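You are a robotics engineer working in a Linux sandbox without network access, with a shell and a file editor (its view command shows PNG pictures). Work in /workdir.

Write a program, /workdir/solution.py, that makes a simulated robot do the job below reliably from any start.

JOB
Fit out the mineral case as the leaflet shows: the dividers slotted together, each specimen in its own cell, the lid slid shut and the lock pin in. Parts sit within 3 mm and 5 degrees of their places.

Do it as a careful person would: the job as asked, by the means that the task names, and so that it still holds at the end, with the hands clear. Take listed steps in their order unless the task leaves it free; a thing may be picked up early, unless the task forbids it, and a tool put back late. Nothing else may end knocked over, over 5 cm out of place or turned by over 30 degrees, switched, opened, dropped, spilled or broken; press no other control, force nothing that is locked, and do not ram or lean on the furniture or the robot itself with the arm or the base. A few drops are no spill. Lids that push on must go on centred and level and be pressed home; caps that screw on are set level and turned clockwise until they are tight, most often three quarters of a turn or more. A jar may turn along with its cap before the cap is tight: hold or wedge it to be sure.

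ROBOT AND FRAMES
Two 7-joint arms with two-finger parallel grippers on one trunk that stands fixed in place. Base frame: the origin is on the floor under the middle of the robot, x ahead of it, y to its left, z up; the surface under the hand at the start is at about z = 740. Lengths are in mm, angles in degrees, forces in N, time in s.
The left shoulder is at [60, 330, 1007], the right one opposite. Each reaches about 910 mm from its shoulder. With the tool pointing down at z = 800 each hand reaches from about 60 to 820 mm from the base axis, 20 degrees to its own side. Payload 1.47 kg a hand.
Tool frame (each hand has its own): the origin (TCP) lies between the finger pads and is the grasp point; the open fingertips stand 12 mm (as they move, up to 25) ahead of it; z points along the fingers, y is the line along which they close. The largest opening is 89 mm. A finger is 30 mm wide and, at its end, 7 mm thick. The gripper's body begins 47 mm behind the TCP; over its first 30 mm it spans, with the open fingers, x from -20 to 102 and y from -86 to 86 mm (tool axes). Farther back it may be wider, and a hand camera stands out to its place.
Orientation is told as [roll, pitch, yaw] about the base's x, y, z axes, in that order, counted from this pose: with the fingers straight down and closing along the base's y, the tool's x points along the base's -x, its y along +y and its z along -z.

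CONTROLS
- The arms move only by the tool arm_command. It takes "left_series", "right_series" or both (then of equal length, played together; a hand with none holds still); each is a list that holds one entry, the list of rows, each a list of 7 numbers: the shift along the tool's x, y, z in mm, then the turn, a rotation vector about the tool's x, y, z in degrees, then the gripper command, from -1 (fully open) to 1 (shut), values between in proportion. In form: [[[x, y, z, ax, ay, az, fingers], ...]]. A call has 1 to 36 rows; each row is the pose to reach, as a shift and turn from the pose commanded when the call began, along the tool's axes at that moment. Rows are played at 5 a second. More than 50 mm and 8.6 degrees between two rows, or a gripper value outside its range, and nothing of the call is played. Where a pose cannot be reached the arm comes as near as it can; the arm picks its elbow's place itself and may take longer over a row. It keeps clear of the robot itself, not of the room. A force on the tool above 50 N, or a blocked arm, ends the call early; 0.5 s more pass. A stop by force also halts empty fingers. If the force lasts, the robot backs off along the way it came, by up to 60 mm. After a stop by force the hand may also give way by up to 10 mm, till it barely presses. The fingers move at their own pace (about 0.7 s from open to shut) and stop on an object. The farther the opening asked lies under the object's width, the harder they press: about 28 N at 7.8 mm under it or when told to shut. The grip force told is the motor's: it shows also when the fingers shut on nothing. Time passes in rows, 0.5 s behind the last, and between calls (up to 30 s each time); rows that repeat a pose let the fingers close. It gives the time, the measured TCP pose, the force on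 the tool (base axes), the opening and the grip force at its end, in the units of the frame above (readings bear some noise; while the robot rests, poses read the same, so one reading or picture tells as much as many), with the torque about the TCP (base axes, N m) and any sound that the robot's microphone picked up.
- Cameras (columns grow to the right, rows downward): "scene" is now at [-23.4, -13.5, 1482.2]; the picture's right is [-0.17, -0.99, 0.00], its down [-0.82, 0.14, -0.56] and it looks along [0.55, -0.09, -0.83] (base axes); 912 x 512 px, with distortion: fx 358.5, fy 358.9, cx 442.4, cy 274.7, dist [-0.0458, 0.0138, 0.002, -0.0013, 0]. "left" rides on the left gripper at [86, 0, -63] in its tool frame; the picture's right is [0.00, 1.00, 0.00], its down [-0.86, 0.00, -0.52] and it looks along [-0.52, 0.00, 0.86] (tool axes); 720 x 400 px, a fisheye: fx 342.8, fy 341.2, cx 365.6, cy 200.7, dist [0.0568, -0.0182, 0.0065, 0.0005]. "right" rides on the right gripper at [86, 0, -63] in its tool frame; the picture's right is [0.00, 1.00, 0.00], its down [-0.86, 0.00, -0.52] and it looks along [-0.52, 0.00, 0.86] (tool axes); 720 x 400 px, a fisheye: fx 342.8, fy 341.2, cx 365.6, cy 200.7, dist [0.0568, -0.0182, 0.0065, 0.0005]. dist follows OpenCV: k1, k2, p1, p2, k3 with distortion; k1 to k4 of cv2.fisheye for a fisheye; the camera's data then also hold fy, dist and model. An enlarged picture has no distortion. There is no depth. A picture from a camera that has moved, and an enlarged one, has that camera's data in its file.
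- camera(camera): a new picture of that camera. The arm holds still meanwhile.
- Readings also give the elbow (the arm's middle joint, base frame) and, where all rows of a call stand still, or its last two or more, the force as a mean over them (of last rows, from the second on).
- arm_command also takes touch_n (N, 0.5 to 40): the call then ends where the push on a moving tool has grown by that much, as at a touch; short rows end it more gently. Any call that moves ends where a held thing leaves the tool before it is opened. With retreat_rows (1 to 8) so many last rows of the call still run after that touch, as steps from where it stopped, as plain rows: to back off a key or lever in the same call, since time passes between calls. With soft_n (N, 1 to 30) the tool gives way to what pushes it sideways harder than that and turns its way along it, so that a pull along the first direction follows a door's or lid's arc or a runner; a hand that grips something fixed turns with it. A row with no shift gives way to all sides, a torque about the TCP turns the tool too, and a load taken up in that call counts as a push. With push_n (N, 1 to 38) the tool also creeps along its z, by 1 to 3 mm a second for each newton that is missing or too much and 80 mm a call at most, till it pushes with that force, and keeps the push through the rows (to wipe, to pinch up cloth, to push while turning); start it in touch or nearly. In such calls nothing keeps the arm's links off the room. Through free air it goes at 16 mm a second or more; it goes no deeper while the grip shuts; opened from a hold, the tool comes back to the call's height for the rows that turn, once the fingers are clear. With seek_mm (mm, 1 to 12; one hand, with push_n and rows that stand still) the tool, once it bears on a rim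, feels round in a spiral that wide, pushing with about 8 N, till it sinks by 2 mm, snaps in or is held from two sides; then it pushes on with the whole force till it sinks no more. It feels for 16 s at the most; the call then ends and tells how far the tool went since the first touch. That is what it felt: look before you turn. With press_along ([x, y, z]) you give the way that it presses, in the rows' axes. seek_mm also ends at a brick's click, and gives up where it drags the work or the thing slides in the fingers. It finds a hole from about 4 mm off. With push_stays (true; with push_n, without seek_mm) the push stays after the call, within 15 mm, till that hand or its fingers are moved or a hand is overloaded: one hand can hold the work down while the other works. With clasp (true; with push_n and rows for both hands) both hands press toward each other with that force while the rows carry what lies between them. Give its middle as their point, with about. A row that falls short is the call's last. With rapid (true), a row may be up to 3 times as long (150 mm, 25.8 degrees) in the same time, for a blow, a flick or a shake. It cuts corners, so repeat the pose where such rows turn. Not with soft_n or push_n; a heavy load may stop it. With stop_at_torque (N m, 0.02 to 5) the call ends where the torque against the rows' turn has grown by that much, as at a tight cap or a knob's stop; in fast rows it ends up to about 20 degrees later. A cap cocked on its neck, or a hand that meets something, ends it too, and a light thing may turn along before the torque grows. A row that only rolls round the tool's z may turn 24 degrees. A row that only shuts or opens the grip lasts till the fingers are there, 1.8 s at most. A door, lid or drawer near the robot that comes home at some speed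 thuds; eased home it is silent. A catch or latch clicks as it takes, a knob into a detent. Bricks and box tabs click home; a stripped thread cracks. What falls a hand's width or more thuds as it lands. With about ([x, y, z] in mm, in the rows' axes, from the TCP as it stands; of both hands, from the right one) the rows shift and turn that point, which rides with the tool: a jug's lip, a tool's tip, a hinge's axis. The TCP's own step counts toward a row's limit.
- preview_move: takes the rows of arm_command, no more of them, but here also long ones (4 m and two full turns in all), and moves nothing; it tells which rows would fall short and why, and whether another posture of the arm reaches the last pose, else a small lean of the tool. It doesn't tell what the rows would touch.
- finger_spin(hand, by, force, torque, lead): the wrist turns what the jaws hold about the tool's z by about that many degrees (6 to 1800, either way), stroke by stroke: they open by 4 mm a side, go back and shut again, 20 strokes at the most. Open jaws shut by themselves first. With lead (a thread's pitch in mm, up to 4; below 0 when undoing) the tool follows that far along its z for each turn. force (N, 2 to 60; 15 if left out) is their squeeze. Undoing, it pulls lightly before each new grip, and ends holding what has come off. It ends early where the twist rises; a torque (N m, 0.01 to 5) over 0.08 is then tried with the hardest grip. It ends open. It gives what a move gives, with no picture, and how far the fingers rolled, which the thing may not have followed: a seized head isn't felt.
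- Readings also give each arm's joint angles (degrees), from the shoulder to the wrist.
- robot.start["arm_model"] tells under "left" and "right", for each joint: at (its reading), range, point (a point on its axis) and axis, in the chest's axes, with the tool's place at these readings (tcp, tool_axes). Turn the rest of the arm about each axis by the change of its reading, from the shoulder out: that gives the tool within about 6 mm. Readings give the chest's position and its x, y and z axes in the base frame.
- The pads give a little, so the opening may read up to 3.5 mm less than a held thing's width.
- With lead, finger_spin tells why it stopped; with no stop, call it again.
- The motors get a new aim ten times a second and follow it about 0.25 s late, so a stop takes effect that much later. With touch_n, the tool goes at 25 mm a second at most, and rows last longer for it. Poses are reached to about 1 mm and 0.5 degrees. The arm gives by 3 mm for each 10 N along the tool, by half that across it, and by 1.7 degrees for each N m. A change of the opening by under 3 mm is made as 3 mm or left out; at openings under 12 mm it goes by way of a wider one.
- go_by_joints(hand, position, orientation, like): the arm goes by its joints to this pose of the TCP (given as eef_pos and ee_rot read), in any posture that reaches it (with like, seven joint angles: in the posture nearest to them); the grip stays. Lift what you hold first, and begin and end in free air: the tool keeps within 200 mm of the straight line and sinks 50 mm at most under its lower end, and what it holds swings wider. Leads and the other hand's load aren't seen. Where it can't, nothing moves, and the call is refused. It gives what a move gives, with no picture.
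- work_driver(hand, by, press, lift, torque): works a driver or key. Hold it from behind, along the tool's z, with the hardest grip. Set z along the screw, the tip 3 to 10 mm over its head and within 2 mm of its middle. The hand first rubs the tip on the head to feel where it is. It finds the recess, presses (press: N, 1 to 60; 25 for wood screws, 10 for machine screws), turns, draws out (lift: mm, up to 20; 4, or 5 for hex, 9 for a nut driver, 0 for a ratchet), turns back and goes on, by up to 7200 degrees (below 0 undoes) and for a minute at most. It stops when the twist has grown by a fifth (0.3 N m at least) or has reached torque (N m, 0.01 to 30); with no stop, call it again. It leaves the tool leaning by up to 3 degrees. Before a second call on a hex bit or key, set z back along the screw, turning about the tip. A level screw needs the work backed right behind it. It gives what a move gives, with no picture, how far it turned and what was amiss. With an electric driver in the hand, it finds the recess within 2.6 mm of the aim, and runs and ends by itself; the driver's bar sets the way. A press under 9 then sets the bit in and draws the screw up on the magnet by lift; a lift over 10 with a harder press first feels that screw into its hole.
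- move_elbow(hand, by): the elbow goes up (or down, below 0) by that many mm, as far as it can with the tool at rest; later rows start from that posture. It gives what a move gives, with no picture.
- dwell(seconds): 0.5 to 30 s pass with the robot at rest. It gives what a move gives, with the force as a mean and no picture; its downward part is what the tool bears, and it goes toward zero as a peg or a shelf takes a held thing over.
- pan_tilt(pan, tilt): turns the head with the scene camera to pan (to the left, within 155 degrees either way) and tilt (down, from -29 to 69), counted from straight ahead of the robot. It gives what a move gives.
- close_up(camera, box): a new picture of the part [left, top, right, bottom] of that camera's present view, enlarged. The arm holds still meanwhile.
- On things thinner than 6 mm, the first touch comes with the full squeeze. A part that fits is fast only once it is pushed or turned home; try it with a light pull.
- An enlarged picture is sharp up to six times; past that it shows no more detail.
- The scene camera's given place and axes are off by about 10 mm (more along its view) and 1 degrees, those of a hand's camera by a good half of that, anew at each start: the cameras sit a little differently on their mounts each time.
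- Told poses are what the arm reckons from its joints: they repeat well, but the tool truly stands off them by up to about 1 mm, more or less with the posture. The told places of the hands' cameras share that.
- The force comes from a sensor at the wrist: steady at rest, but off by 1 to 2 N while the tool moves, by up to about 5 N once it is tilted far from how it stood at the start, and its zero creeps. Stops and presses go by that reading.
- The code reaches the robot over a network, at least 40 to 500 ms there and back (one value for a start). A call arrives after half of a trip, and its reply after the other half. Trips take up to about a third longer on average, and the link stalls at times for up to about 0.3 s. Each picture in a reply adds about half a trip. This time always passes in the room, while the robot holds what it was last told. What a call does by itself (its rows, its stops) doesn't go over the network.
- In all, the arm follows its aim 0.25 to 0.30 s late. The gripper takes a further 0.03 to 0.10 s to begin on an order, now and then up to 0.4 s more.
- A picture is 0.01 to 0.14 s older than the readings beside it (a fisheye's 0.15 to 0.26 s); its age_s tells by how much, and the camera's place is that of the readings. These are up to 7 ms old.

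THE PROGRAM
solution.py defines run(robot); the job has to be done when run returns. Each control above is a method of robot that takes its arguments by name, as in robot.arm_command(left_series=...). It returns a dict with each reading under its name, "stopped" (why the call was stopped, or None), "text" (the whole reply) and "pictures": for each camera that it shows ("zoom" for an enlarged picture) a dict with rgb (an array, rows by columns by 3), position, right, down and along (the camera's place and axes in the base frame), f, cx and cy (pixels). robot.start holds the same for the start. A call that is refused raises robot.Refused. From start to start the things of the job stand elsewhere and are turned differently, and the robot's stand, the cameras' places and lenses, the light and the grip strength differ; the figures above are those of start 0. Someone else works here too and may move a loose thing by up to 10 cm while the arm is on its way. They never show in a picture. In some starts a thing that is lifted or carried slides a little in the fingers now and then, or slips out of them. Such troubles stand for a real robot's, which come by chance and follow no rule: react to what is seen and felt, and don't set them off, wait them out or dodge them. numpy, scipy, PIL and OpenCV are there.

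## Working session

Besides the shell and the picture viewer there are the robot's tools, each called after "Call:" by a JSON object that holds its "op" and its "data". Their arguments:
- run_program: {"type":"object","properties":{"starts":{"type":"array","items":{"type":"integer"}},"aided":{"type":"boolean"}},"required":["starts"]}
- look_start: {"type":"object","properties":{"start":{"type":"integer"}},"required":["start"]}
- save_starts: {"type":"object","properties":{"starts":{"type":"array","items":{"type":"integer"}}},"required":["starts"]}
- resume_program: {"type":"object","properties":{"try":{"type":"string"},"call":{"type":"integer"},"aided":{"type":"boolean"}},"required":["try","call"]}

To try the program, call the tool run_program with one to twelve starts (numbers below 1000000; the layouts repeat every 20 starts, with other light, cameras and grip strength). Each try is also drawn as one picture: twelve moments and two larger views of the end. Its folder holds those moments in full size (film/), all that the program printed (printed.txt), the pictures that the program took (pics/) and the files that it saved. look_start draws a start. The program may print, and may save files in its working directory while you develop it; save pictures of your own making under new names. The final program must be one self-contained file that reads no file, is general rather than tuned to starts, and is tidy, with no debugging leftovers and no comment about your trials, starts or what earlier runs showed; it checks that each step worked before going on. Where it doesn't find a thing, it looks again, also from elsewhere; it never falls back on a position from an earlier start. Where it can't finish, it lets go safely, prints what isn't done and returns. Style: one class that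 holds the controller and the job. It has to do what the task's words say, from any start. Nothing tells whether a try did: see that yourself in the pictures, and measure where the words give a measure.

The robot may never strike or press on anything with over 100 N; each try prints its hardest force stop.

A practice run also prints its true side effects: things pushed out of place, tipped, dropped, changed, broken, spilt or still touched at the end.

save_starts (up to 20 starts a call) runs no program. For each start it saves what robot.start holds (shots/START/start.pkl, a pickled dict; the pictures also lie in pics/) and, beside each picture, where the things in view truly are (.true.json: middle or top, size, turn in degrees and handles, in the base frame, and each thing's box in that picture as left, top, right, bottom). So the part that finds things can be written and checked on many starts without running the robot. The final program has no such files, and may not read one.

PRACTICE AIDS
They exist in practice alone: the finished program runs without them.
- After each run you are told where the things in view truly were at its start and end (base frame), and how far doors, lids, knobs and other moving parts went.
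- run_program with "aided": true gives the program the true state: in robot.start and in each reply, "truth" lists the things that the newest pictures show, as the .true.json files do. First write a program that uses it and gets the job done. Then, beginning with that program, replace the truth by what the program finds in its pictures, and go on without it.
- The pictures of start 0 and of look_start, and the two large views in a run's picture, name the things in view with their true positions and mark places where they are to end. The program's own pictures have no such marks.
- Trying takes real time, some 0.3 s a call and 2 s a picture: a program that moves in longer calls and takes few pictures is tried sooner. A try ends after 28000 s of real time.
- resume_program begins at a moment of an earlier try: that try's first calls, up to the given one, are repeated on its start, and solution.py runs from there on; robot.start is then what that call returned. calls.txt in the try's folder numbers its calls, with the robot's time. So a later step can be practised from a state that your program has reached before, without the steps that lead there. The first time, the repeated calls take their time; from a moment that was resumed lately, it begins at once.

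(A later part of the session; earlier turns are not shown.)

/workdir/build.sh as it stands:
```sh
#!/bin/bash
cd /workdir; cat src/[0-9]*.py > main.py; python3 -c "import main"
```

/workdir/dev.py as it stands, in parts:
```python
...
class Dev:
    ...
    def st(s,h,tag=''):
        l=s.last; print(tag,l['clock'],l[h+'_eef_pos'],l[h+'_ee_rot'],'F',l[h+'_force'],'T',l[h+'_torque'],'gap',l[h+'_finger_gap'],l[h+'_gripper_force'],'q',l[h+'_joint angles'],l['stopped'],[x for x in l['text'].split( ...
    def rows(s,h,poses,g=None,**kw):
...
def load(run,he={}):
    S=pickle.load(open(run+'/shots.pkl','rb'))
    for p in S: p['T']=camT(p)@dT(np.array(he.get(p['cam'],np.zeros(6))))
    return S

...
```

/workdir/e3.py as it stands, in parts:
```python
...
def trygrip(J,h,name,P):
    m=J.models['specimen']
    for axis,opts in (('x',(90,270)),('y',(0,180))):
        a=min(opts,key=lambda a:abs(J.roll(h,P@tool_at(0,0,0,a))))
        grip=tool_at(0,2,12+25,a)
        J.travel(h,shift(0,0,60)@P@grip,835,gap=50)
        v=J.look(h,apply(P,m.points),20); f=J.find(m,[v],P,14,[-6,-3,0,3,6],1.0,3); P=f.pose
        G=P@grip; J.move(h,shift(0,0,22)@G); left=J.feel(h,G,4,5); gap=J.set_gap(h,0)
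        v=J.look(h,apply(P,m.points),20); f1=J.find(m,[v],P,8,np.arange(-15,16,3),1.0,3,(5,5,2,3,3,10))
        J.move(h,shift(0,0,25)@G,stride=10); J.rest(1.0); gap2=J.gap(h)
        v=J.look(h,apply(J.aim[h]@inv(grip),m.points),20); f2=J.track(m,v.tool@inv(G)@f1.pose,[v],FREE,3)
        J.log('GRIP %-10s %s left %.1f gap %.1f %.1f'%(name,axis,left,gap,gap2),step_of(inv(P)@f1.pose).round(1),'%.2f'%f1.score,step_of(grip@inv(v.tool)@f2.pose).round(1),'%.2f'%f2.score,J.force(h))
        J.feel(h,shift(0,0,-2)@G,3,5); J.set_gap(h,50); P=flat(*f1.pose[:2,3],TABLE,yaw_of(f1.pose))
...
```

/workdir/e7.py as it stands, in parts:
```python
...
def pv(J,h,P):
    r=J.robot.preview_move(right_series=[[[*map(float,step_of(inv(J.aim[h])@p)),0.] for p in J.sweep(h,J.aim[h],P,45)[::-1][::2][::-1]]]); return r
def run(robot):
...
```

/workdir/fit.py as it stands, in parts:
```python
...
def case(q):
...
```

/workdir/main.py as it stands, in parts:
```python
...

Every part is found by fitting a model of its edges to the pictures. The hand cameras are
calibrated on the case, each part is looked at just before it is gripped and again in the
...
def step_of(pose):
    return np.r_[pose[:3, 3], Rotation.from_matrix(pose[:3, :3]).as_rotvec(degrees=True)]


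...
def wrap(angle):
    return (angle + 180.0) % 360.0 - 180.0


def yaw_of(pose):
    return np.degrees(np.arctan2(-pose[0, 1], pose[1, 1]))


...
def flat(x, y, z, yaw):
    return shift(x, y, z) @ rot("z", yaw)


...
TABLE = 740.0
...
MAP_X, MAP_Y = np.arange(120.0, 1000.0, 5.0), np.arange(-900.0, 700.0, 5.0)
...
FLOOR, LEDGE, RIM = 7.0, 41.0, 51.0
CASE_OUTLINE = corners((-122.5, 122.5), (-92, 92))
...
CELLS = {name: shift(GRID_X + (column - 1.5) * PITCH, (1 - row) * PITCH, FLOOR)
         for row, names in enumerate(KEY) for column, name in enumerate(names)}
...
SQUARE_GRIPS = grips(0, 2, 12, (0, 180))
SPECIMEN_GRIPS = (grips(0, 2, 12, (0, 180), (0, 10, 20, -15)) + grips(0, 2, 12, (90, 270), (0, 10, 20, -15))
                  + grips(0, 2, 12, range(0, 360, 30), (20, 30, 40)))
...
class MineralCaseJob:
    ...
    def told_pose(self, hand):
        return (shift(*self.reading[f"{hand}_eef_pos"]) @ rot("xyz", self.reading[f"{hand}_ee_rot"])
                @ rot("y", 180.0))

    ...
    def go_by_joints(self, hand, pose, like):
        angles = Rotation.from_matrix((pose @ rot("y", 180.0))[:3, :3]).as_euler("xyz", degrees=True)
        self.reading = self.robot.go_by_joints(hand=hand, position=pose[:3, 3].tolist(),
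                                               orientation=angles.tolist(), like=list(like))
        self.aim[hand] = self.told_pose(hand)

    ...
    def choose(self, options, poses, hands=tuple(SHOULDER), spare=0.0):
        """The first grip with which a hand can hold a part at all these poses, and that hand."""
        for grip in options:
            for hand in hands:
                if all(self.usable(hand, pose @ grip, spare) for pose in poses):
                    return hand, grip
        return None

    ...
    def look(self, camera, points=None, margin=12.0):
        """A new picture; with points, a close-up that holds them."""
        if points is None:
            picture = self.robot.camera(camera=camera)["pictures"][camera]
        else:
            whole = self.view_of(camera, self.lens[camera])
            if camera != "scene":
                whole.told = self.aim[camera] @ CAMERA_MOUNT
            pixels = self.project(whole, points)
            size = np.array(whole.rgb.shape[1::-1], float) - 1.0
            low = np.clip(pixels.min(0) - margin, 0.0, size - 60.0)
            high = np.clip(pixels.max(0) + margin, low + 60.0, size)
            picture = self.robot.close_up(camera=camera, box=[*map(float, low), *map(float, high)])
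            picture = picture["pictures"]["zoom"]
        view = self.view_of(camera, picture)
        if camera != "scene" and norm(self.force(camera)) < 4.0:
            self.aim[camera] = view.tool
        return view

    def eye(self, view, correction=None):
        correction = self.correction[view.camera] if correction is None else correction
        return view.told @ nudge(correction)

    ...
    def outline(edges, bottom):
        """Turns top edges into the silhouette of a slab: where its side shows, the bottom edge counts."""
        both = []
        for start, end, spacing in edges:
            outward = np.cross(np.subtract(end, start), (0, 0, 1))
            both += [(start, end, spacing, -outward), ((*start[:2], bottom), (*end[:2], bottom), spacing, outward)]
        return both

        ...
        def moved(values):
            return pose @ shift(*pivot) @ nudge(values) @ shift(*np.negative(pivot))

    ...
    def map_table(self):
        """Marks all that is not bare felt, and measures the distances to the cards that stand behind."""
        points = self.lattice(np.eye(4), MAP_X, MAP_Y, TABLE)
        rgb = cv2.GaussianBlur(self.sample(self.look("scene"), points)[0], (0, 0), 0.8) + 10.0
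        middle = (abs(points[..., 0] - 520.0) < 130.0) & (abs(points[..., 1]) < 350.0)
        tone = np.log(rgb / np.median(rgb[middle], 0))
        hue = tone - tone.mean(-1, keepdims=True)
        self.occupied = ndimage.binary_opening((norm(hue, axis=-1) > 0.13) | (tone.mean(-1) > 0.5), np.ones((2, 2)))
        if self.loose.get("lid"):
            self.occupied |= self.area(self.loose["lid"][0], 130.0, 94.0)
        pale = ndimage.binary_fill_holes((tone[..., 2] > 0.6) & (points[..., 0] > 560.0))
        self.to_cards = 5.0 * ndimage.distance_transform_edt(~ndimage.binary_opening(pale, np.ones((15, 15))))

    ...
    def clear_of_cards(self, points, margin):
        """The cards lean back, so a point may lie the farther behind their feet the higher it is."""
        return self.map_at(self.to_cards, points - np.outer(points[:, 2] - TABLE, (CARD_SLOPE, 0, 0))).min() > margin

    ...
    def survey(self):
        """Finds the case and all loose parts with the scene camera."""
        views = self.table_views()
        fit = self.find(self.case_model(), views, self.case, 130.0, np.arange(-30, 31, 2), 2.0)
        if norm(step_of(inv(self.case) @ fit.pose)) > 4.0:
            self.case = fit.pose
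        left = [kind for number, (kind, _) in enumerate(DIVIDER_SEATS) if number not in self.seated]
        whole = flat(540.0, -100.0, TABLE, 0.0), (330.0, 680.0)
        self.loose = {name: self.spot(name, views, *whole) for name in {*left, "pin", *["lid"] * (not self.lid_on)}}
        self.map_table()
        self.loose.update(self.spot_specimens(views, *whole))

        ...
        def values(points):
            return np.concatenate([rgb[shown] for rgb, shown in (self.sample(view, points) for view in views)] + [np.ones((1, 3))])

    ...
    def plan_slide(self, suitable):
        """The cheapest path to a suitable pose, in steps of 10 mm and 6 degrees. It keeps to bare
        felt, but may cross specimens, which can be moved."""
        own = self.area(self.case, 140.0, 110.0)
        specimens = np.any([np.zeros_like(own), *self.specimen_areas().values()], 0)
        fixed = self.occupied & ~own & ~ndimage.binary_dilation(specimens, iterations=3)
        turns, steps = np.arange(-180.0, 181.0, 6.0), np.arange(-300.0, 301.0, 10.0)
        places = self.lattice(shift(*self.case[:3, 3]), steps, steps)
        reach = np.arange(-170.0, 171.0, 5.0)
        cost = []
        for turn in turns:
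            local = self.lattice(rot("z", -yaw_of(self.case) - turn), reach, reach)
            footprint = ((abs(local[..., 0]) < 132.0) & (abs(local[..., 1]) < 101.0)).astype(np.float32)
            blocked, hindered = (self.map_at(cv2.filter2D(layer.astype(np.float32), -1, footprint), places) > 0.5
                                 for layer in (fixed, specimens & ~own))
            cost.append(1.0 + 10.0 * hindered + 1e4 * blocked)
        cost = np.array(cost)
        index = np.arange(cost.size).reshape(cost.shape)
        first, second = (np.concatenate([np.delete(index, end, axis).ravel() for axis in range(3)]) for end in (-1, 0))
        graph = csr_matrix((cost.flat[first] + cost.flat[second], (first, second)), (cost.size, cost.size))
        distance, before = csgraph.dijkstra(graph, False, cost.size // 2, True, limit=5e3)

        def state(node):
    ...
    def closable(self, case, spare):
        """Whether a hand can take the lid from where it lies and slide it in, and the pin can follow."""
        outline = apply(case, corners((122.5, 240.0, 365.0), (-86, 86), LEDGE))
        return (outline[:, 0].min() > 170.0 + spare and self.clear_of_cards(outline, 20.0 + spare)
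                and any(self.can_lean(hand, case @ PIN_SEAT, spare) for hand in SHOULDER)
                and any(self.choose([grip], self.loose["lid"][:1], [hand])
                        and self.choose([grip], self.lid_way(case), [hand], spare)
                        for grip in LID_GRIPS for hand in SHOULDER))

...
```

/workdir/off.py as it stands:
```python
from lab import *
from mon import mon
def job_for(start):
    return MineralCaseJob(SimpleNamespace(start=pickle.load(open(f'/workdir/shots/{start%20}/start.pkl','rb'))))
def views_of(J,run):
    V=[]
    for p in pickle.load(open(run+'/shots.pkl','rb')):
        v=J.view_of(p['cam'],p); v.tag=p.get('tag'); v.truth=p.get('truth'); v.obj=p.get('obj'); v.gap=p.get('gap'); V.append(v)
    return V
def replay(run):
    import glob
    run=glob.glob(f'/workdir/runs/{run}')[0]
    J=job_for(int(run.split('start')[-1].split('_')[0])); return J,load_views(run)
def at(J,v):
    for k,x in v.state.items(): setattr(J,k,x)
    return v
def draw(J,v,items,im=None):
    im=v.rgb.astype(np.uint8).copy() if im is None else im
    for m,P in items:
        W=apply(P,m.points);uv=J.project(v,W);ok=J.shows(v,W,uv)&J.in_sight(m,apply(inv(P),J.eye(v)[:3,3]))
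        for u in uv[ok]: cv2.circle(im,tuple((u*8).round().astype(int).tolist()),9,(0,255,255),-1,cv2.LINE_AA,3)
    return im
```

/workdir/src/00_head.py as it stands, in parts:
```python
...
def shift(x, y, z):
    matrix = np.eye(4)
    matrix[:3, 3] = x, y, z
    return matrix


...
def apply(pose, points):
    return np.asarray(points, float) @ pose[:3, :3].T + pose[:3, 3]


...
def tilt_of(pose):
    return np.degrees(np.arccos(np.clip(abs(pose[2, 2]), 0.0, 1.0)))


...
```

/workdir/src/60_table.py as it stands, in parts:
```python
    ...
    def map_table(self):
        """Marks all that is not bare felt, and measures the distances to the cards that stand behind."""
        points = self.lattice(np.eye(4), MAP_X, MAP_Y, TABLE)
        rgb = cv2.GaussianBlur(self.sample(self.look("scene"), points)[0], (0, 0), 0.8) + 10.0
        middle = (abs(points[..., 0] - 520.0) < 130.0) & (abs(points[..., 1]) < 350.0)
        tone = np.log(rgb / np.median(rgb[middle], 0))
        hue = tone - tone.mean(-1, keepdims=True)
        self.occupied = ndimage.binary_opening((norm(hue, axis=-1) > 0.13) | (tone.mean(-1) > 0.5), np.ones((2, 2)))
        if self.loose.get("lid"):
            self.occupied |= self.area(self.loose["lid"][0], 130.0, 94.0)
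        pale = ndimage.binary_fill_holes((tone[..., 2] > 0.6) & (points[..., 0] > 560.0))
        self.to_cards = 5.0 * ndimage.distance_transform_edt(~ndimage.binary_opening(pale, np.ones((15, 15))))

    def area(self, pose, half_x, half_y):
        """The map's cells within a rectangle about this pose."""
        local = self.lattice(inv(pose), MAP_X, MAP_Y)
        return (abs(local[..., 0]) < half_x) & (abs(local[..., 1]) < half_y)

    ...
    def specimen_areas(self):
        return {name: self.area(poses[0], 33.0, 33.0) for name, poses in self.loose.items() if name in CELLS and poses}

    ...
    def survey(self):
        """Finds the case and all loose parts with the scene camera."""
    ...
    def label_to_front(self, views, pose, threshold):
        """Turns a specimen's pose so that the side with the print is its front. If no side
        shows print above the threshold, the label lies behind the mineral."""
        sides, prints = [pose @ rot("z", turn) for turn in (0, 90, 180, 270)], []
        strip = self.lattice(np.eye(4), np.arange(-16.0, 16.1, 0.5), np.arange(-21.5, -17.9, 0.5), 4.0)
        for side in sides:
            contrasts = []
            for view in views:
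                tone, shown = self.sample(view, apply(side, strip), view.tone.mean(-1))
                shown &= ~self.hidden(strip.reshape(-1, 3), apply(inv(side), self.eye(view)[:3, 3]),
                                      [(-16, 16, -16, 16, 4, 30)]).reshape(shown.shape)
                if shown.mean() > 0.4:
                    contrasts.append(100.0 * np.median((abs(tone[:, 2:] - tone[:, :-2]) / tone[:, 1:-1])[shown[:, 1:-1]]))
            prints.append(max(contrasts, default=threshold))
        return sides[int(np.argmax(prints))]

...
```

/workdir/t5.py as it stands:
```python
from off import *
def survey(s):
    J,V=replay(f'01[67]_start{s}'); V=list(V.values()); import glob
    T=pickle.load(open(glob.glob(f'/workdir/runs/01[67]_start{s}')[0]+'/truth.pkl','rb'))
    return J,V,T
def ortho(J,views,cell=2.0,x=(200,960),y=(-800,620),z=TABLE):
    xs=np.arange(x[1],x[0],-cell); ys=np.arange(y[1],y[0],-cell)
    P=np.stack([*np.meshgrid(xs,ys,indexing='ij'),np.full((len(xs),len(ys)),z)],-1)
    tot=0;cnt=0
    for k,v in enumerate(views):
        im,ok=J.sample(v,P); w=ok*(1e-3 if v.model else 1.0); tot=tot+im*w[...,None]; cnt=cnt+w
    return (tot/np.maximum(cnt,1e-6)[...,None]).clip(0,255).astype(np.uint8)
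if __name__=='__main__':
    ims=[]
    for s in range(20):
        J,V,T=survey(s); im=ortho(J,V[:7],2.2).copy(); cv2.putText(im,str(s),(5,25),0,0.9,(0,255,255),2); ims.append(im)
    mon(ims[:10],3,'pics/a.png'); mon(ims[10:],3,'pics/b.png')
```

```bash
        pose = pin @ LEANING_PIN_GRIP
        return self.usable(hand, pose, spare) and 45.0 + spare < abs(self.roll(hand, pose)) < 135.0 - spare

    def insert_pin(self):
        """The pin lies flat and has to end upright, so it is gripped with the tool leaning by about
        half a right angle, and put in with the tool leaning the other way."""
        self.survey()
        hand = next((hand for hand in SHOULDER if self.can_lean(hand, self.case @ PIN_SEAT)), None)
        self.require(hand, "the lock's hole is out of reach")
        seat = self.find_hole(hand)
        pose = self.lay_pin_ready(hand)
        goal = pose @ LEANING_PIN_GRIP
        self.go(hand, shift(0, 0, 60) @ goal, 32.0)
        self.move(hand, shift(0, 0, 12) @ goal)
        self.require(self.feel(hand, shift(0, 0, -8) @ goal, 3.0, 2.0) < 16.0, "the fingers met something beside the pin")
        self.move(hand, shift(0, 0, 1) @ self.aim[hand])
        self.shut(hand, (10.0, 16.0), 32.0)
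        view = self.look(hand, apply(pose, corners((-30, 40), (-30, 30))))
        fit = self.track(self.models["pin"], pose, [view])
        self.require(fit.score > 0.5, "the pin is not seen in the fingers")
        held = inv(view.tool) @ fit.pose
        self.require(self.move(hand, shift(0, 0, 25) @ self.aim[hand], stride=7.0), "it was lost as it was lifted")
        self.carry(hand, shift(0, 0, PIN_SHAFT + 30.0) @ seat @ inv(held))
        self.move(hand, shift(0, 0, PIN_SHAFT + 5.0) @ seat @ inv(held))
        self.rest()
        view = self.look(hand, apply(seat, corners((-45, 15), (-30, 30))))
        self.track(self.models["pin"], view.tool @ held, [view], (3, 2, 0, 0, 0, 3))
        self.require(self.feel(hand, shift(0, 0, 12) @ seat @ inv(held), 4.0, 2.0) < 8.0, "the pin does not find its hole")
        self.release(hand, 24.0)
        self.require(self.press_pin(hand, seat) < 1.5, "the pin does not go home")

    def find_hole(self, hand):
        """The pin's place in the lid's handle, from a close look at the shut lid."""
        lid = self.case @ shift(0, 0, LEDGE)
        choice = self.choose(grips(HOLE_X - 20.0, 0, 125.0, (180, 90, 270, 0)), [lid], [hand])
        self.require(choice, "the lock's hole is out of sight")
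        self.go(hand, lid @ choice[1], 36.0)
        view = self.look(hand, apply(lid, corners((30, 135), (-95, 95), HANDLE_TOP)))
        fit = self.find(self.models["lid"], [view], lid, 15.0, (-2, -1, 0, 1, 2), 1.0, spread=FLAT_ON_TABLE)
        self.require(fit.score > 0.6, "the lid is not seen on the case")
        return fit.pose @ shift(0, 0, -LEDGE) @ PIN_SEAT

    def lay_pin_ready(self, hand):
        """Lays the pin where that hand has room to take it with the leaning grip, unless it lies so."""
        def ready(pose, spare):
            behind = self.lattice(pose, np.arange(-180.0, -35.0, 10.0), np.arange(-70.0, 71.0, 10.0))
            return self.can_lean(hand, pose, spare) and not self.map_at(self.occupied, behind).any()

        def plan(pose):
            return self.choose(PIN_GRIPS, [pose], [hand]) or self.choose(PIN_GRIPS, [pose])

        for _ in range(3):
            taker, grip, pose = self.approach("pin", plan, 32.0, 75.0)
            if taker == hand and ready(pose, 0.0):
                return pose
            places = (flat(x, y, TABLE + 7.0, self.bearing(hand, shift(x, y, 0)) + turn)
                      for x, y, _ in self.free_spots(pose[:3, 3], 50.0) for turn in (-90, 90))
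            place = next((place for place in places if ready(place, 25.0) and self.usable(taker, place @ grip, 10.0)
                          and self.choose(PIN_GRIPS, [place], [hand], 25.0)), None)
            self.require(place is not None, "there is no room to take the pin up")
            self.grasp(taker, pose @ grip, (10.0, 16.0), 32.0)
            self.lift(taker)
            self.set_down(taker, place @ grip)
            self.loose["pin"] = [place]
        raise RuntimeError("the pin does not stay where it is laid")

    def press_pin(self, hand, seat):
        """Presses the pin's head with the shut fingers. Returns how far it then stands above its place."""
        lid = seat @ inv(PIN_SEAT)
        top = grips(HOLE_X, 0, LEDGE + HANDLE_TOP + PIN_HEAD + self.fingertip(0.0) - 25.0, (180, 90, 270, 0))
        choice = self.choose(top, [lid], [hand])
        self.require(choice, "the pin's head is out of reach")
        goal = lid @ choice[1]
        self.go(hand, shift(0, 0, 30) @ goal, 0.0)
        self.look(hand, apply(seat, corners((-45, 15), (-30, 30))))
        above = self.feel(hand, shift(0, 0, -6) @ goal, 6.0) - 6.0
        if above > 1.0:
            above = self.feel(hand, shift(0, 0, -12) @ goal, 30.0) - 12.0
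        self.move(hand, shift(0, 0, 50) @ goal)
        self.look(hand, apply(seat, corners((-45, 15), (-30, 30))))
        return above

    # ---------------------------------------------------------------- the job

    def let_go(self):
        """Puts back what the working hand still holds, and draws the hand clear."""
        hand = self.active
        if hand is None:
            return
        if self.load and self.gap(hand) > 1.5:
            try:
                self.set_down(hand, self.load.origin)
                return
            except RuntimeError as trouble:
                print(f"It could not be put back: {trouble}.")
        self.release(hand, max(self.grip[hand], self.gap(hand) + 8.0))

    def attempt(self, step, *arguments):
        """Does a step; after trouble it lets go, looks at the table anew and tries again."""
        for number in range(5):
            try:
                if number and step != self.prepare:
                    self.survey()
                step(*arguments)
                return True
            except (RuntimeError, self.robot.Refused) as trouble:
                print(f"{step.__name__}{arguments}: {trouble}.")
                self.let_go()
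        return False

    def run(self):
        steps = [("finding the case", self.prepare)]
        steps += [(f"divider {number + 1}", self.seat_divider, number) for number in range(len(DIVIDER_SEATS))]
        steps += [(name, self.place_specimen, name) for name in CELLS]
        steps += [("the lid", self.slide_lid), ("the pin", self.insert_pin)]
        while steps and self.attempt(*steps[0][1:]):
            steps.pop(0)
        self.park()
        print("Not done: " + ", ".join(step[0] for step in steps) if steps else "The case is fitted out and locked.")


def run(robot):
    MineralCaseJob(robot).run()
EOF
python3 - <<'EOF'
p='/workdir/src/40_models.py'; s=open(p).read()
s=s.replace("def case_model(self, lid_on=False):","def case_model(self):").replace("        if lid_on:\n","        if self.lid_on:\n")
open(p,'w').write(s)
p='/workdir/src/80_job.py'; s=open(p).read()
a=s.index("                self.carry(hand, tool_at(420.0"); b=s.index("        self.carry(hand, ready)")
s=s[:a]+"""                self.carry(hand, flat(420.0, SHOULDER[hand][1], CRUISE, 180.0 - self.roll(hand, end) - yaw_of(grip))
                           @ shift(*-grip[:3, 3]) @ grip)
"""+s[b:]
open(p,'w').write(s)
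EOF
./build.sh && wc -l main.py
cat > t9.py <<'EOF'
from t5 import *
R=pickle.load(open('survey.pkl','rb'))
def surveyed(s):
    J,V,T=survey(s); J.correction['scene']=R[s]['corr']; J.case=R[s]['case']
    J.table_views=lambda: V[1:7]; J.look=lambda *a: V[0]
    J.survey(); return J,V,T
if __name__=='__main__':
  ims=[];S={}
  for s in map(int,sys.argv[1].split(',')) if len(sys.argv)>1 else range(20):
    t=time.time(); J,V,T=surveyed(s); t=time.time()-t; bad=[]
    for a in T:
        n=a['name'].split()[0]
        if 'specimen' in a['name']:
            if not J.loose.get(n): bad.append(n+' missing')
            elif norm(J.loose[n][0][:2,3]-a['centre'][:2])>20: bad.append(n+' WRONG')
            elif abs(wrap(yaw_of(J.loose[n][0])-a['yaw']))>15: bad.append(n+' yaw')
    dv={k:[min(((round(norm(p[:2,3]-a['centre'][:2])),a['name'][0]) for a in T if 'divider' in a['name'])) for p in J.loose[k]] for k in('long','short')}
    print(s,'%.0fs'%t,len([n for n in J.loose if n in CELLS]),bad,' '.join('%s%d'%(b,a) for a,b in dv['long']),'|',' '.join('%s%d'%(b,a) for a,b in dv['short']),len(J.loose['lid']),len(J.loose['pin']),J.fillable(J.case,0),J.closable(J.case,0) if J.loose['lid'] else None)
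    S[s]={k:getattr(J,k) for k in('case','loose','occupied','to_cards')}
    im=J.sample(V[0],J.lattice(np.eye(4),MAP_X,MAP_Y,TABLE))[0]; im[J.occupied]=im[J.occupied]*0.5+(0,0,110); im[J.to_cards==0]+=(0,80,0)
    for k,p in enumerate(J.loose['pin']): cv2.circle(im,(int((p[0,3]-120)/5),int((p[1,3]+900)/5)),7-2*k,(255,255,0) if k==0 else (0,255,255),1)
    for p in J.loose['lid'][:1]: q=apply(p,(114,0,0)); cv2.circle(im,(int((q[0]-120)/5),int((q[1]+900)/5)),3,(0,255,0),-1)
    ims.append(cv2.resize(im.clip(0,255).astype(np.uint8).transpose(1,0,2)[::-1,::-1],None,fx=1.25,fy=1.25))
  mon(ims,4); pickle.dump(S,open('state.pkl','wb'))
EOF
python3 t9.py
```

```text
1274 main.py
0 13s 12 ['quartz yaw'] l1 l1 l56 s25 | s0 s1 s1 l29 2 3 True False
1 13s 12 ['pyrite yaw', 'lapis yaw', 'amethyst yaw'] l1 l2 l58 l58 | s2 s2 s2 l28 2 3 True False
2 13s 12 ['pyrite yaw', 'galena yaw'] l0 l0 l55 s26 | s0 s1 s0 l30 2 3 True False
3 13s 12 ['pyrite yaw', 'lapis yaw'] l3 l3 l55 s29 | s3 s3 s2 l28 2 3 True True
4 13s 12 [] l0 l1 l57 l54 | s0 s1 s1 l29 2 3 True True
5 13s 11 ['malachite yaw', 'obsidian yaw', 'galena missing'] l2 l0 l56 l761 | s2 s0 s2 l29 2 3 True False
6 12s 11 ['obsidian yaw'] l2 l2 l54 s28 | s2 s2 s1 l30 2 3 True True
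7 13s 12 ['quartz yaw', 'sulphur yaw'] l2 l2 s26 l55 | s2 s2 s3 l29 2 3 True False
8 13s 12 [] l3 l3 l55 l57 | s3 s2 s3 l30 2 3 True True
9 13s 12 [] l3 l3 s24 l25 | s3 s3 s3 l28 2 3 True True
10 13s 12 ['galena yaw'] l2 l3 s24 l59 | s2 s2 s2 l27 2 3 False True
11 13s 12 ['lapis yaw', 'sulphur yaw'] l0 l0 l59 l59 | s0 s0 s0 l29 2 3 True False
12 13s 12 ['obsidian yaw', 'galena yaw'] l1 l1 l55 l57 | s1 s0 s3 l29 2 3 True False
13 13s 12 ['malachite yaw', 'sulphur yaw', 'galena yaw'] l15 l13 l69 s9 | s17 l45 l17 s10 2 3 True False
14 13s 11 ['galena missing'] l2 l0 s26 l54 | s2 s1 s1 l28 2 3 True True
15 13s 12 [] l1 l1 l58 l57 | s1 s1 s2 l30 2 3 True True
16 13s 12 ['quartz yaw'] l2 l2 l21 l22 | s2 s2 s2 l29 2 3 True True
17 13s 12 ['malachite yaw', 'garnet yaw'] l1 l1 l55 l60 | s1 s1 s2 l28 2 3 True True
18 13s 12 ['malachite yaw', 'sulphur yaw'] l0 l1 l56 l776 | s1 s1 s0 l30 2 3 True True
19 13s 12 [] l2 l2 l20 l23 | s2 s2 s2 l30 2 3 True False
```

View /workdir/pics/a.png

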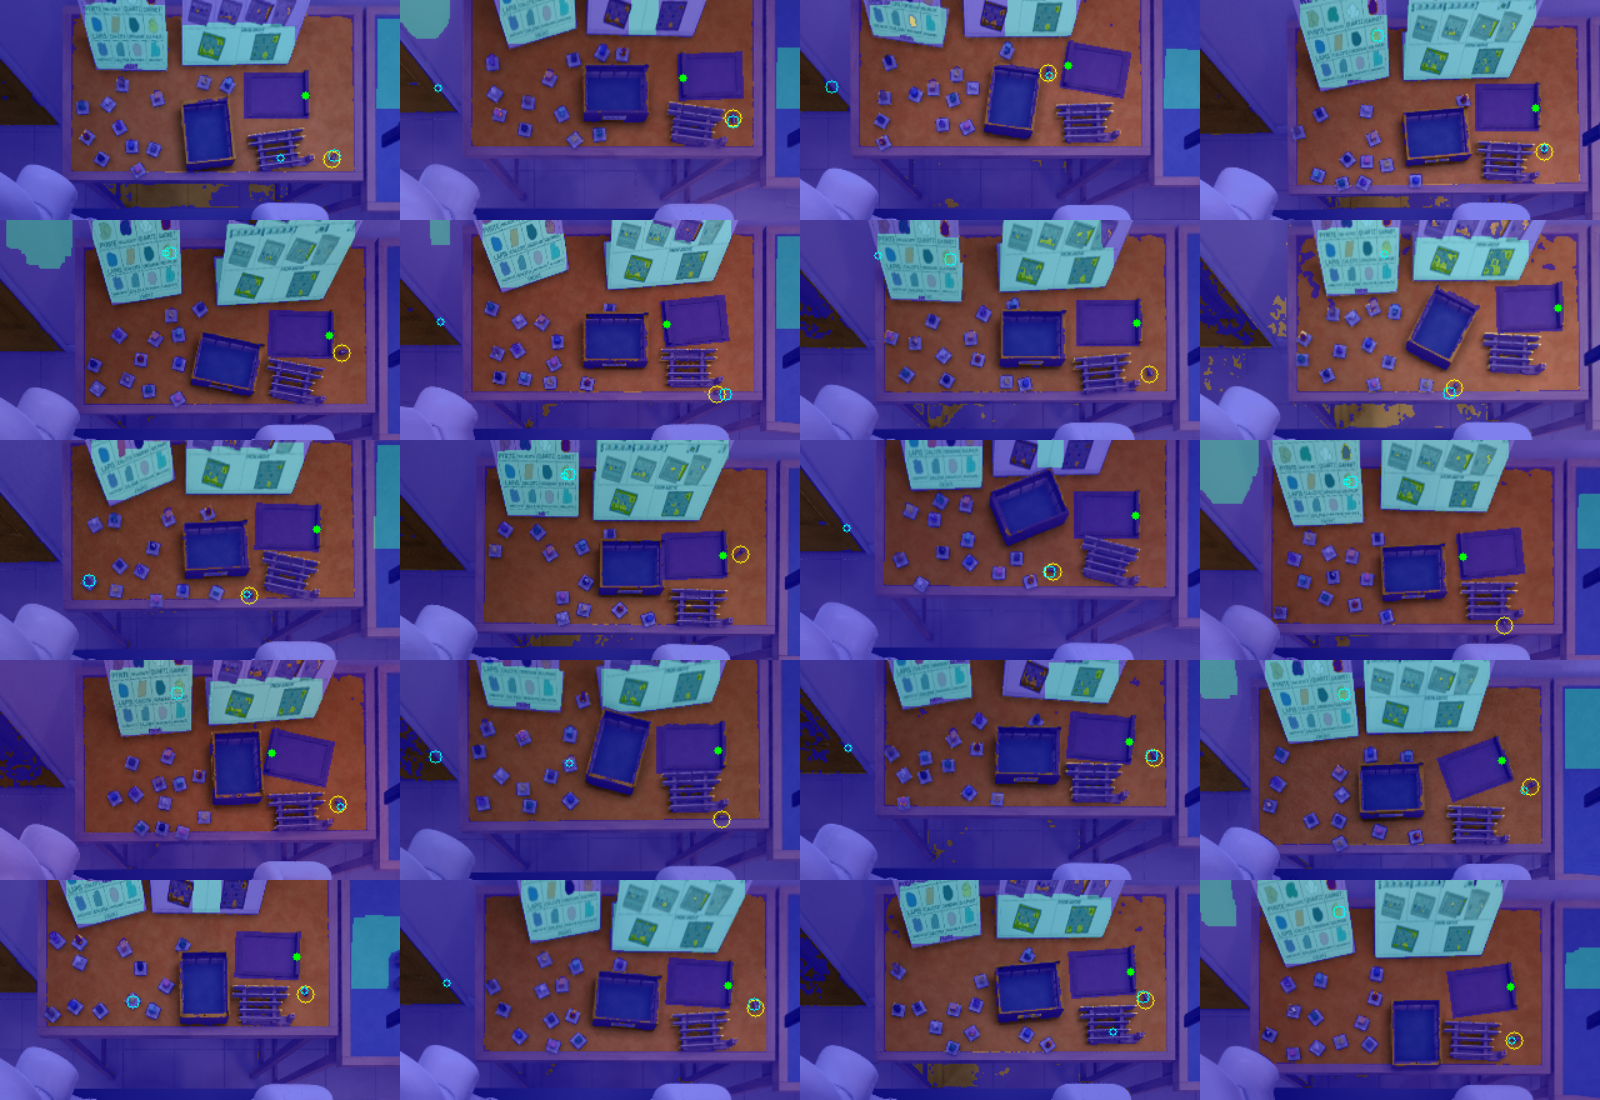

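```bash
cd /workdir; python3 - <<'EOF'
p='/workdir/src/60_table.py'; s=open(p).read()
a=s.index("        self.occupied = ndimage.binary_opening"); b=s.index("    def area(")
s=s[:a]+'''        other = ndimage.binary_opening((norm(hue, axis=-1) > 0.13) | (tone.mean(-1) > 0.5), np.ones((2, 2)))
        patches, _ = ndimage.label(ndimage.binary_opening(~other, np.ones((3, 3))))
        self.occupied = ~np.isin(patches, patches[middle & (patches > 0)])
        if self.loose.get("lid"):
            self.occupied |= self.area(self.loose["lid"][0], 130.0, 94.0)
        pale = ndimage.binary_fill_holes((tone[..., 2] > 0.6) & (points[..., 0] > 560.0) | (points[..., 0] > 990.0))
        self.to_cards = 5.0 * ndimage.distance_transform_edt(~ndimage.binary_opening(pale, np.ones((15, 15))))

'''+s[b:]
s=s.replace("""            contrasts = []
""","""            contrasts, seen = [], 0.0
""").replace("""                if shown.mean() > 0.4:
""","""                seen = max(seen, shown.mean())
                if shown.mean() > 0.4:
""").replace("max(contrasts, default=threshold)","max(contrasts, default=threshold - 0.3 * seen)")
s=s.replace("[(-16, 16, -16, 16, 4, 30)]","[(-14, 14, -13, 15, 4, 28)]")
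open(p,'w').write(s)
EOF
./build.sh; python3 t9.py | cut -c1-70
cat > t10.py <<'EOF'
from t5 import *
S=pickle.load(open('state.pkl','rb')); ims=[]
for s in range(20):
    J,V,T=survey(s); vars(J).update(S[s]); out=[]
    im=np.stack([J.occupied*90,(J.to_cards==0)*120,J.occupied*90],-1).astype(np.uint8).copy()
    def px(P,pts): return ((apply(P,pts)[:,:2]-(120,-900))/5).astype(np.int32)
    def slide(pred,col):
        if pred(J.case,0): return
        t=time.time()
        try: path=J.plan_slide(pred)
        except RuntimeError as e: out.append(str(e)); return
        swept=np.any([J.area(p,135,105) for p in path[2:]],0)
        out.append((pred.__name__,ps(J.case),ps(path[-1]),len(path),'%.0fs'%(time.time()-t),[n for n,a in J.specimen_areas().items() if (a&swept&~J.area(J.case,140,110)).any()]))
        for p in path[::3]+path[-1:]: cv2.polylines(im,[px(p,CASE_OUTLINE[[0,1,3,2]])],True,col)
        J.occupied=J.occupied&~J.area(J.case,170,140)|J.area(path[-1],125,95); J.case=path[-1]
    slide(J.fillable,(255,255,0))
    k=''
    for n,cell in CELLS.items():
        if not J.loose.get(n): k+='?'; continue
        P=J.loose[n][0]; c=J.choose(SQUARE_GRIPS,[P,J.case@cell],['right']) or J.choose(SQUARE_GRIPS,[P,J.case@cell],['left'])
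        r=J.choose(SPECIMEN_GRIPS,[P]); k+=c[0][0].upper() if c else 'X' if r is None else r[0][0] if tilt_of(r[1])<1 and abs(r[1][1,1])>.9 else str(int(tilt_of(r[1])/10+.01))
    for n,a in J.specimen_areas().items(): J.occupied=J.occupied&~(ndimage.binary_dilation(a,iterations=4)&(J.to_cards>0)); del J.loose[n]
    slide(J.closable,(0,255,255))
    cv2.polylines(im,[px(J.case@shift(240,0,0),CASE_OUTLINE[[0,1,3,2]])],True,(255,255,255))
    print(s,k,*out); ims.append(im.transpose(1,0,2)[::-1,::-1])
mon(ims,5)
EOF
python3 t10.py
```

```text
0 13s 12 [] l1 l1 l56 s25 | s0 s1 s1 l29 2 3 True False
1 13s 12 ['amethyst yaw'] l1 l2 l58 l58 | s2 s2 s2 l28 2 3 True False
2 13s 12 [] l0 l0 l55 s26 | s0 s1 s0 l30 2 3 True False
3 14s 12 [] l3 l3 l55 s29 | s3 s3 s2 l28 2 3 True True
4 14s 12 [] l0 l1 l57 l54 | s0 s1 s1 l29 2 3 True True
5 13s 11 ['galena missing'] l2 l0 l56 l761 | s2 s0 s2 l29 2 3 True Fal
6 12s 11 [] l2 l2 l54 s28 | s2 s2 s1 l30 2 3 True True
7 13s 12 [] l2 l2 s26 l55 | s2 s2 s3 l29 2 3 True False
8 13s 12 [] l3 l3 l55 l57 | s3 s2 s3 l30 2 3 True True
9 12s 12 [] l3 l3 s24 l25 | s3 s3 s3 l28 2 3 True True
10 12s 12 ['quartz yaw'] l2 l3 s24 l59 | s2 s2 s2 l27 2 3 False True
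11 12s 12 ['sulphur yaw'] l0 l0 l59 l59 | s0 s0 s0 l29 2 3 True False
12 11s 12 ['galena yaw'] l1 l1 l55 l57 | s1 s0 s3 l29 2 3 True False
13 11s 12 [] l15 l13 l69 s9 | s17 l45 l17 s10 2 3 True False
14 9s 11 ['galena missing'] l2 l0 s26 l54 | s2 s1 s1 l28 2 3 True True
15 8s 12 ['obsidian yaw'] l1 l1 l58 l57 | s1 s1 s2 l30 2 3 True True
16 9s 12 [] l2 l2 l21 l22 | s2 s2 s2 l29 2 3 True True
17 12s 12 ['malachite yaw'] l1 l1 l55 l60 | s1 s1 s2 l28 2 3 True True
18 14s 12 [] l0 l1 l56 l776 | s1 s1 s0 l30 2 3 True True
19 14s 12 [] l2 l2 l20 l23 | s2 s2 s2 l30 2 3 True False
0 1LLLRRRRRLRR ('closable', '(447.0 -127.0 740.0 | yaw 6.00 tilt 0.0)', '(487.0 13.0 740.0 | yaw -66.00 tilt 0.0)', 33, '1s', [])
1 lRl12LRRL2LR ('closable', '(599.0 -158.0 740.0 | yaw -90.00 tilt 0.0)', '(599.0 -18.0 740.0 | yaw -126.00 tilt 0.0)', 23, '1s', [])
2 LRRlLLllRLR2 ('closable', '(574.0 -147.0 740.0 | yaw -8.00 tilt 0.0)', '(574.0 -27.0 740.0 | yaw -128.00 tilt 0.0)', 39, '1s', [])
3 LRRRRRRRRLRR
4 RRRRRRLRLRRR
5 LLLRRRRRR?RR ('closable', '(495.0 -158.0 740.0 | yaw -90.00 tilt 0.0)', '(475.0 -58.0 740.0 | yaw -126.00 tilt 0.0)', 21, '1s', [])
6 LRRRRRRRRLL?
7 LlRlRRRRRRRR ('closable', '(545.0 -262.0 740.0 | yaw -27.00 tilt 0.0)', '(505.0 -262.0 740.0 | yaw -75.00 tilt 0.0)', 15, '1s', [])
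8 LLlRRLRRRRRR
9 RLRRRRRlL1RR
10 l1RRR1RllRRR ('fillable', '(697.0 -208.0 740.0 | yaw 112.00 tilt 0.0)', '(677.0 -188.0 740.0 | yaw 100.00 tilt 0.0)', 9, '1s', []) ('closable', '(677.0 -188.0 740.0 | yaw 100.00 tilt 0.0)', '(677.0 -188.0 740.0 | yaw 112.00 tilt 0.0)', 5, '1s', [])
11 LRRRRRRLLRRR ('closable', '(449.0 -150.0 740.0 | yaw -87.00 tilt 0.0)', '(469.0 10.0 740.0 | yaw -123.00 tilt 0.0)', 27, '1s', [])
12 RlRRRRRRRlRL ('closable', '(542.0 -240.0 740.0 | yaw -177.00 tilt 0.0)', '(542.0 -120.0 740.0 | yaw 147.00 tilt 0.0)', 21, '1s', [])
13 lRl3RRlRlRLL ('closable', '(599.0 -166.0 740.0 | yaw 165.00 tilt 0.0)', '(579.0 -126.0 740.0 | yaw 153.00 tilt 0.0)', 11, '1s', [])
14 lRlRRlRR2?Rl
15 LLRRRRRRLRRR
16 l1LLlLLRLLRR
17 LRRRRRLlRRRR
18 LRRRRRlRRRRR
19 LLRRRRLRLRRL there is no room to slide the case to
```

View /workdir/pics/a.png

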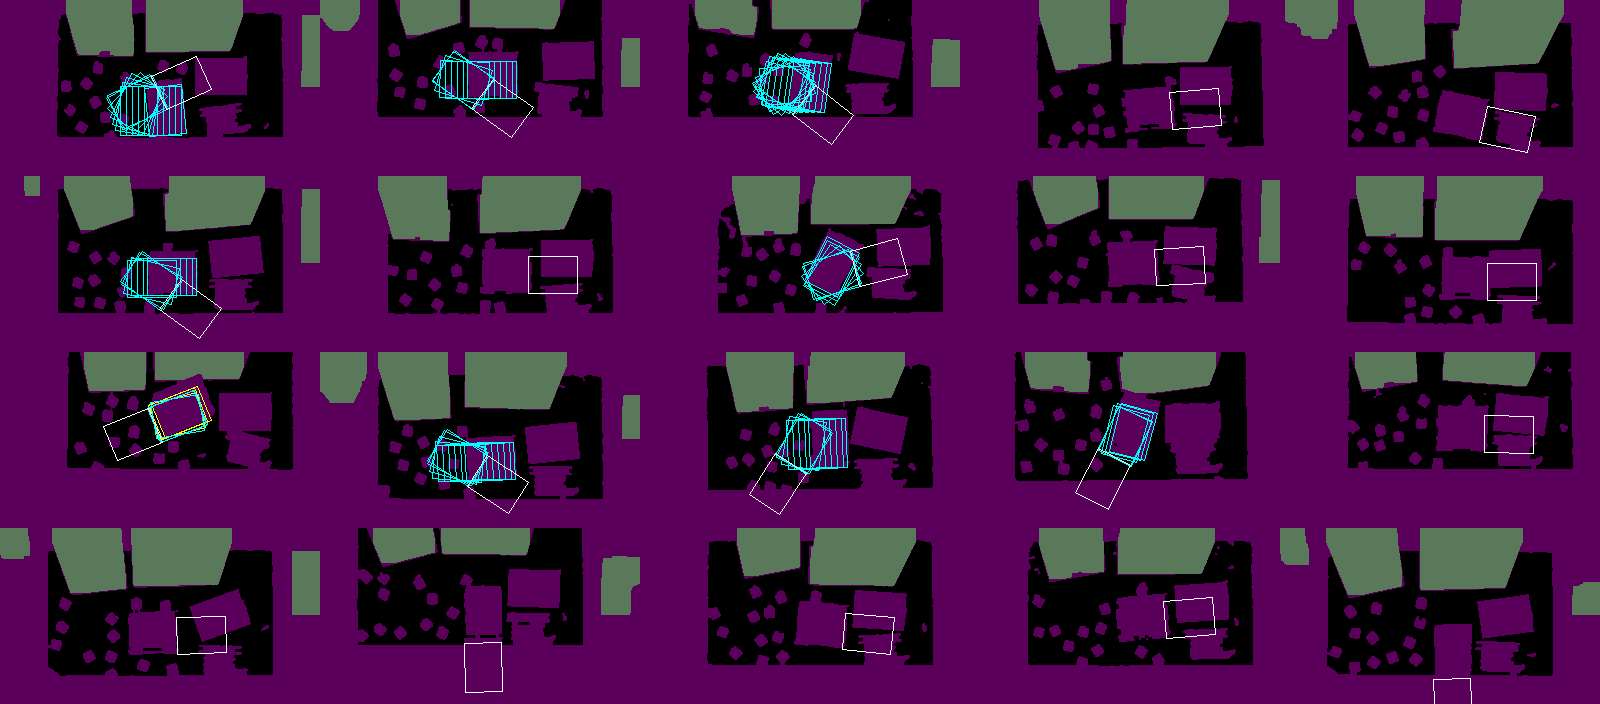

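```bash
cd /workdir; python3 - <<'EOF'
p='/workdir/src/60_table.py'; s=open(p).read()
s=s.replace("middle = (abs(points[..., 0] - 520.0) < 130.0)","middle = (abs(points[..., 0] - 540.0) < 110.0)")
open(p,'w').write(s)
p='/workdir/src/70_case.py'; s=open(p).read()
s=s.replace("""        specimens = np.any([np.zeros_like(own), *self.specimen_areas().values()], 0)
        fixed = self.occupied & ~own & ~ndimage.binary_dilation(specimens, iterations=3)
""","""        eye = np.array(self.lens["scene"]["position"])
        shadow = shift(*(self.case[:2, 3] - eye[:2]) * RIM / (eye[2] - TABLE - RIM), 0.0) @ self.case
        doubtful = np.any([self.area(shadow, 148.0, 115.0) & (self.to_cards > 50.0), *self.specimen_areas().values()], 0)
        fixed = self.occupied & ~own & ~ndimage.binary_dilation(doubtful, iterations=2)
""").replace("(fixed, specimens & ~own)","(fixed, doubtful & ~own)").replace("""felt, but may cross specimens, which can be moved.""","""felt, but at a price it crosses specimens, which can be moved, and the strip that the case hides.""")
s=s.replace("""        return (outline[:, 0].min() > 170.0 + spare and self.clear_of_cards(outline, 20.0 + spare)
""","""        front = MAP_X[np.argmin(self.occupied.all(0))]
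        return (outline[:, 0].min() > front - 60.0 + spare and self.clear_of_cards(outline, 20.0 + spare)
""")
open(p,'w').write(s)
EOF
./build.sh; python3 t10.py | cut -c1-250 | sed 's/740.0 | yaw//g; s/ tilt 0.0//g' | grep clos
cat > lab.py <<'EOF'
import sys,time,pickle,traceback,os,copy; sys.path.insert(0,'/workdir')
import main
from main import *
np.set_printoptions(suppress=True,precision=2,linewidth=200)
def ps(P): return 'None' if P is None else '(%.1f %.1f %.1f | yaw %.2f tilt %.1f)'%(*P[:3,3],yaw_of(P),tilt_of(P))
STATE=('correction','active','load','occupied','to_cards','case','loose','seated','filled','lid_on','grip')
class Tap:
    def __init__(s,robot): s.r=robot; s.n=0; s.f=open('log.txt','w',buffering=1); s.start=robot.start; s.Refused=robot.Refused; s.truth=robot.start.get('truth')
    def __getattr__(s,name):
        def call(**kw):
            s.n+=1; arg=' '.join('%s=%s'%(k.replace('_series',''),len(v[0]) if k.endswith('series') else (np.round(v,1).tolist() if isinstance(v,(list,float)) else v)) for k,v in kw.items() if k not in('orientation','like'))
            try: r=getattr(s.r,name)(**kw)
            except s.Refused as e: s.f.write(f'#{s.n} {name} {arg} REFUSED {e}\n'); raise
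            s.truth=r.get('truth',s.truth)
            h=kw.get('hand') or ('left' if 'left_series' in kw else 'right' if 'right_series' in kw else s.job.active or 'right')
            if name in('camera','close_up'): s.f.write(f'#{s.n} {name} {kw["camera"]}\n')
            elif h+'_eef_pos' in r:
                ex=[x for x in r['text'].split('\n') if not x.startswith(('left_','right_','chest','head','clock','right joints','left joints'))]
                s.f.write(f"#{s.n} t{r['clock']} {name.replace('arm_command','')} {arg} -> {r[h+'_eef_pos']} {r[h+'_ee_rot']} F{r[h+'_force']} gap {r[h+'_finger_gap']} q{np.round(r[h+'_joint angles']).astype(int).tolist()} {'STOP '+r['stopped'] if r['stopped'] else ''} {'EX '+str(ex) if ex else ''}\n")
            else: s.f.write(f"#{s.n} {name} {r['text'][:400]}\n")
            return r
        return call
class Lab(MineralCaseJob):
    def __init__(s,robot):
        if not robot.start.get('pictures',{}).keys()>={'scene','left','right'}: robot.start['pictures']={}
        super().__init__(Tap(robot)); s.robot.job=s; s.depth=0; s.skip=None; s.t0=time.time()
    def resume(s,run,call):
        st=pickle.load(open(f'/workdir/runs/{run}/state{call}.pkl','rb')); s.skip=st.pop('step'); vars(s).update(st); return s
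    def log(s,*a): s.robot.f.write('   '+' '.join(ps(x) if getattr(x,'shape',0)==(4,4) else str(x) for x in a)+'\n')
    def view_of(s,camera,picture):
        v=super().view_of(camera,picture); v.n=s.robot.n; return v
    def look(s,*a,**k):
        v=super().look(*a,**k)
        d={k:x for k,x in vars(v).items() if k not in('rgb','tone')}; d['jpg']=cv2.imencode('.jpg',v.rgb.astype(np.uint8)[...,::-1],[1,95,cv2.IMWRITE_JPEG_SAMPLING_FACTOR,cv2.IMWRITE_JPEG_SAMPLING_FACTOR_444])[1]
        d['state']={k:getattr(s,k) for k in('correction','case','seated','filled','lid_on','loose')}; d['truth']=s.robot.truth; d['by']=sys._getframe(1).f_code.co_name; d['step']=getattr(s,'step',None)
        with open('views.pkl','ab') as f: pickle.dump(d,f)
        return v
    def true(s,name): return [a for a in s.robot.truth or [] if name in a['name']]
    def fitlog(s,f,what,model,pose,a,k):
        by=sys._getframe(2).f_code.co_name; s.depth+=1
        try: r=f(*a,**k)
        finally: s.depth-=1
        if not s.depth and by not in('spot_specimens','<listcomp>'): s.log(what,by,ps(r.pose),'moved',step_of(inv(pose)@r.pose).round(1),'score %.2f/%d'%(r.score,r.seen))
        return r
    def track(s,model,pose,*a,**k): return s.fitlog(super().track,'track',model,pose,(model,pose,*a),k)
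    def find(s,model,views,frame,*a,**k): return s.fitlog(super().find,'find',model,frame,(model,views,frame,*a),k)
    def feel(s,*a,**k): r=super().feel(*a,**k); s.log('feel',sys._getframe(1).f_code.co_name,'left %.1f'%r); return r
    def adjust_camera(s,c,*a): r=super().adjust_camera(c,*a); s.log('camera',c,s.correction[c],r); return r
    def survey(s): super().survey(); s.log('SURVEY',s.case,{k:[p[:2,3].round().tolist() for p in v[:1]] for k,v in s.loose.items()})
    def require(s,c,msg):
        if not c: s.log('TROUBLE',msg)
        super().require(c,msg)
    def attempt(s,step,*a):
        s.step=(step.__name__,a)
        if s.skip and s.skip!=s.step: return True
        s.skip=None
        s.log('=====',step.__name__,a,'after call',s.robot.n,'real %.0f'%(time.time()-s.t0))
        pickle.dump({**{k:getattr(s,k) for k in STATE+('lens','aim')},'step':s.step},open(f'state{s.robot.n}.pkl','wb'))
        return super().attempt(step,*a)
    def run(s):
        try: super().run()
        except Exception: s.log(traceback.format_exc()); print(traceback.format_exc()[-400:]); return
        s.step=('end',()); s.look('scene',apply(s.case,1.2*CASE_OUTLINE)); c=s.true('case')
        if c:
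            C=flat(*c[0]['centre'][:2],TABLE,c[0]['yaw']); out=[]
            for a in s.robot.truth[1:]:
                n=a['name'].split()[0]; p=apply(inv(C),a['centre'])
                if n in CELLS: out.append('%s %s %d'%(n[:3],(p-CELLS[n][:3,3]).round().astype(int).tolist(),wrap(a['yaw']-c[0]['yaw'])))
                else: out.append('%s %s'%(n[0],p.round().astype(int).tolist()))
            s.log('END','; '.join(out))
def load_views(run):
    V={}
    with open(run+'/views.pkl','rb') as f:
        while True:
            try: d=pickle.load(f)
            except EOFError: break
            V[d['n']]=Lazy(**d)
    return V
class Lazy(SimpleNamespace):
    def __getattr__(v,k):
        if k not in('rgb','tone'): raise AttributeError(k)
        v.rgb=cv2.imdecode(v.jpg,1)[...,::-1].astype(np.float32); v.tone=cv2.GaussianBlur(np.sqrt(v.rgb+4.0),(0,0),0.9); return getattr(v,k)
EOF
cat > solution.py <<'EOF'
import sys; sys.path.insert(0,'/workdir')
from lab import Lab
def run(robot): Lab(robot).run()
EOF
df -h /workdir | tail -1; du -sh runs
```

```text
0 1LLLRRRRRLRR ('closable', '(447.0 -127.0  6.00)', '(467.0 133.0  -66.00)', 45, '1s', [])
1 lRl12LRRL2LR ('closable', '(599.0 -158.0  -90.00)', '(579.0 42.0  -114.00)', 29, '1s', [])
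2 LRRlLLllRLR2 ('closable', '(574.0 -147.0  -8.00)', '(574.0 -147.0  100.00)', 23, '1s', [])
5 LLLRRRRRR?RR ('closable', '(495.0 -158.0  -90.00)', '(495.0 22.0  -114.00)', 25, '1s', [])
7 LlRlRRRRRRRR ('closable', '(545.0 -262.0  -27.00)', '(485.0 -222.0  -63.00)', 21, '1s', [])
10 l1RRR1RllRRR ('fillable', '(697.0 -208.0  112.00)', '(677.0 -188.0  100.00)', 9, '0s', []) ('closable', '(677.0 -188.0  100.00)', '(657.0 -188.0  112.00)', 7, '1s', []
11 LRRRRRRLLRRR ('closable', '(449.0 -150.0  -87.00)', '(449.0 50.0  -111.00)', 27, '1s', [])
12 RlRRRRRRRlRL ('closable', '(542.0 -240.0  -177.00)', '(522.0 -180.0  135.00)', 21, '0s', [])
13 lRl3RRlRlRLL ('closable', '(599.0 -166.0  165.00)', '(579.0 -166.0  117.00)', 15, '1s', [])
16 l1LLlLLRLLRR ('closable', '(544.0 -114.0  -179.00)', '(584.0 106.0  -107.00)', 41, '1s', [])
19 LLRRRRLRLRRL ('closable', '(364.0 -158.0  -179.00)', '(384.0 -118.0  -95.00)', 25, '1s', [])
/dev/vda        252G  2.3G   79G   3% /
777M	runs
```

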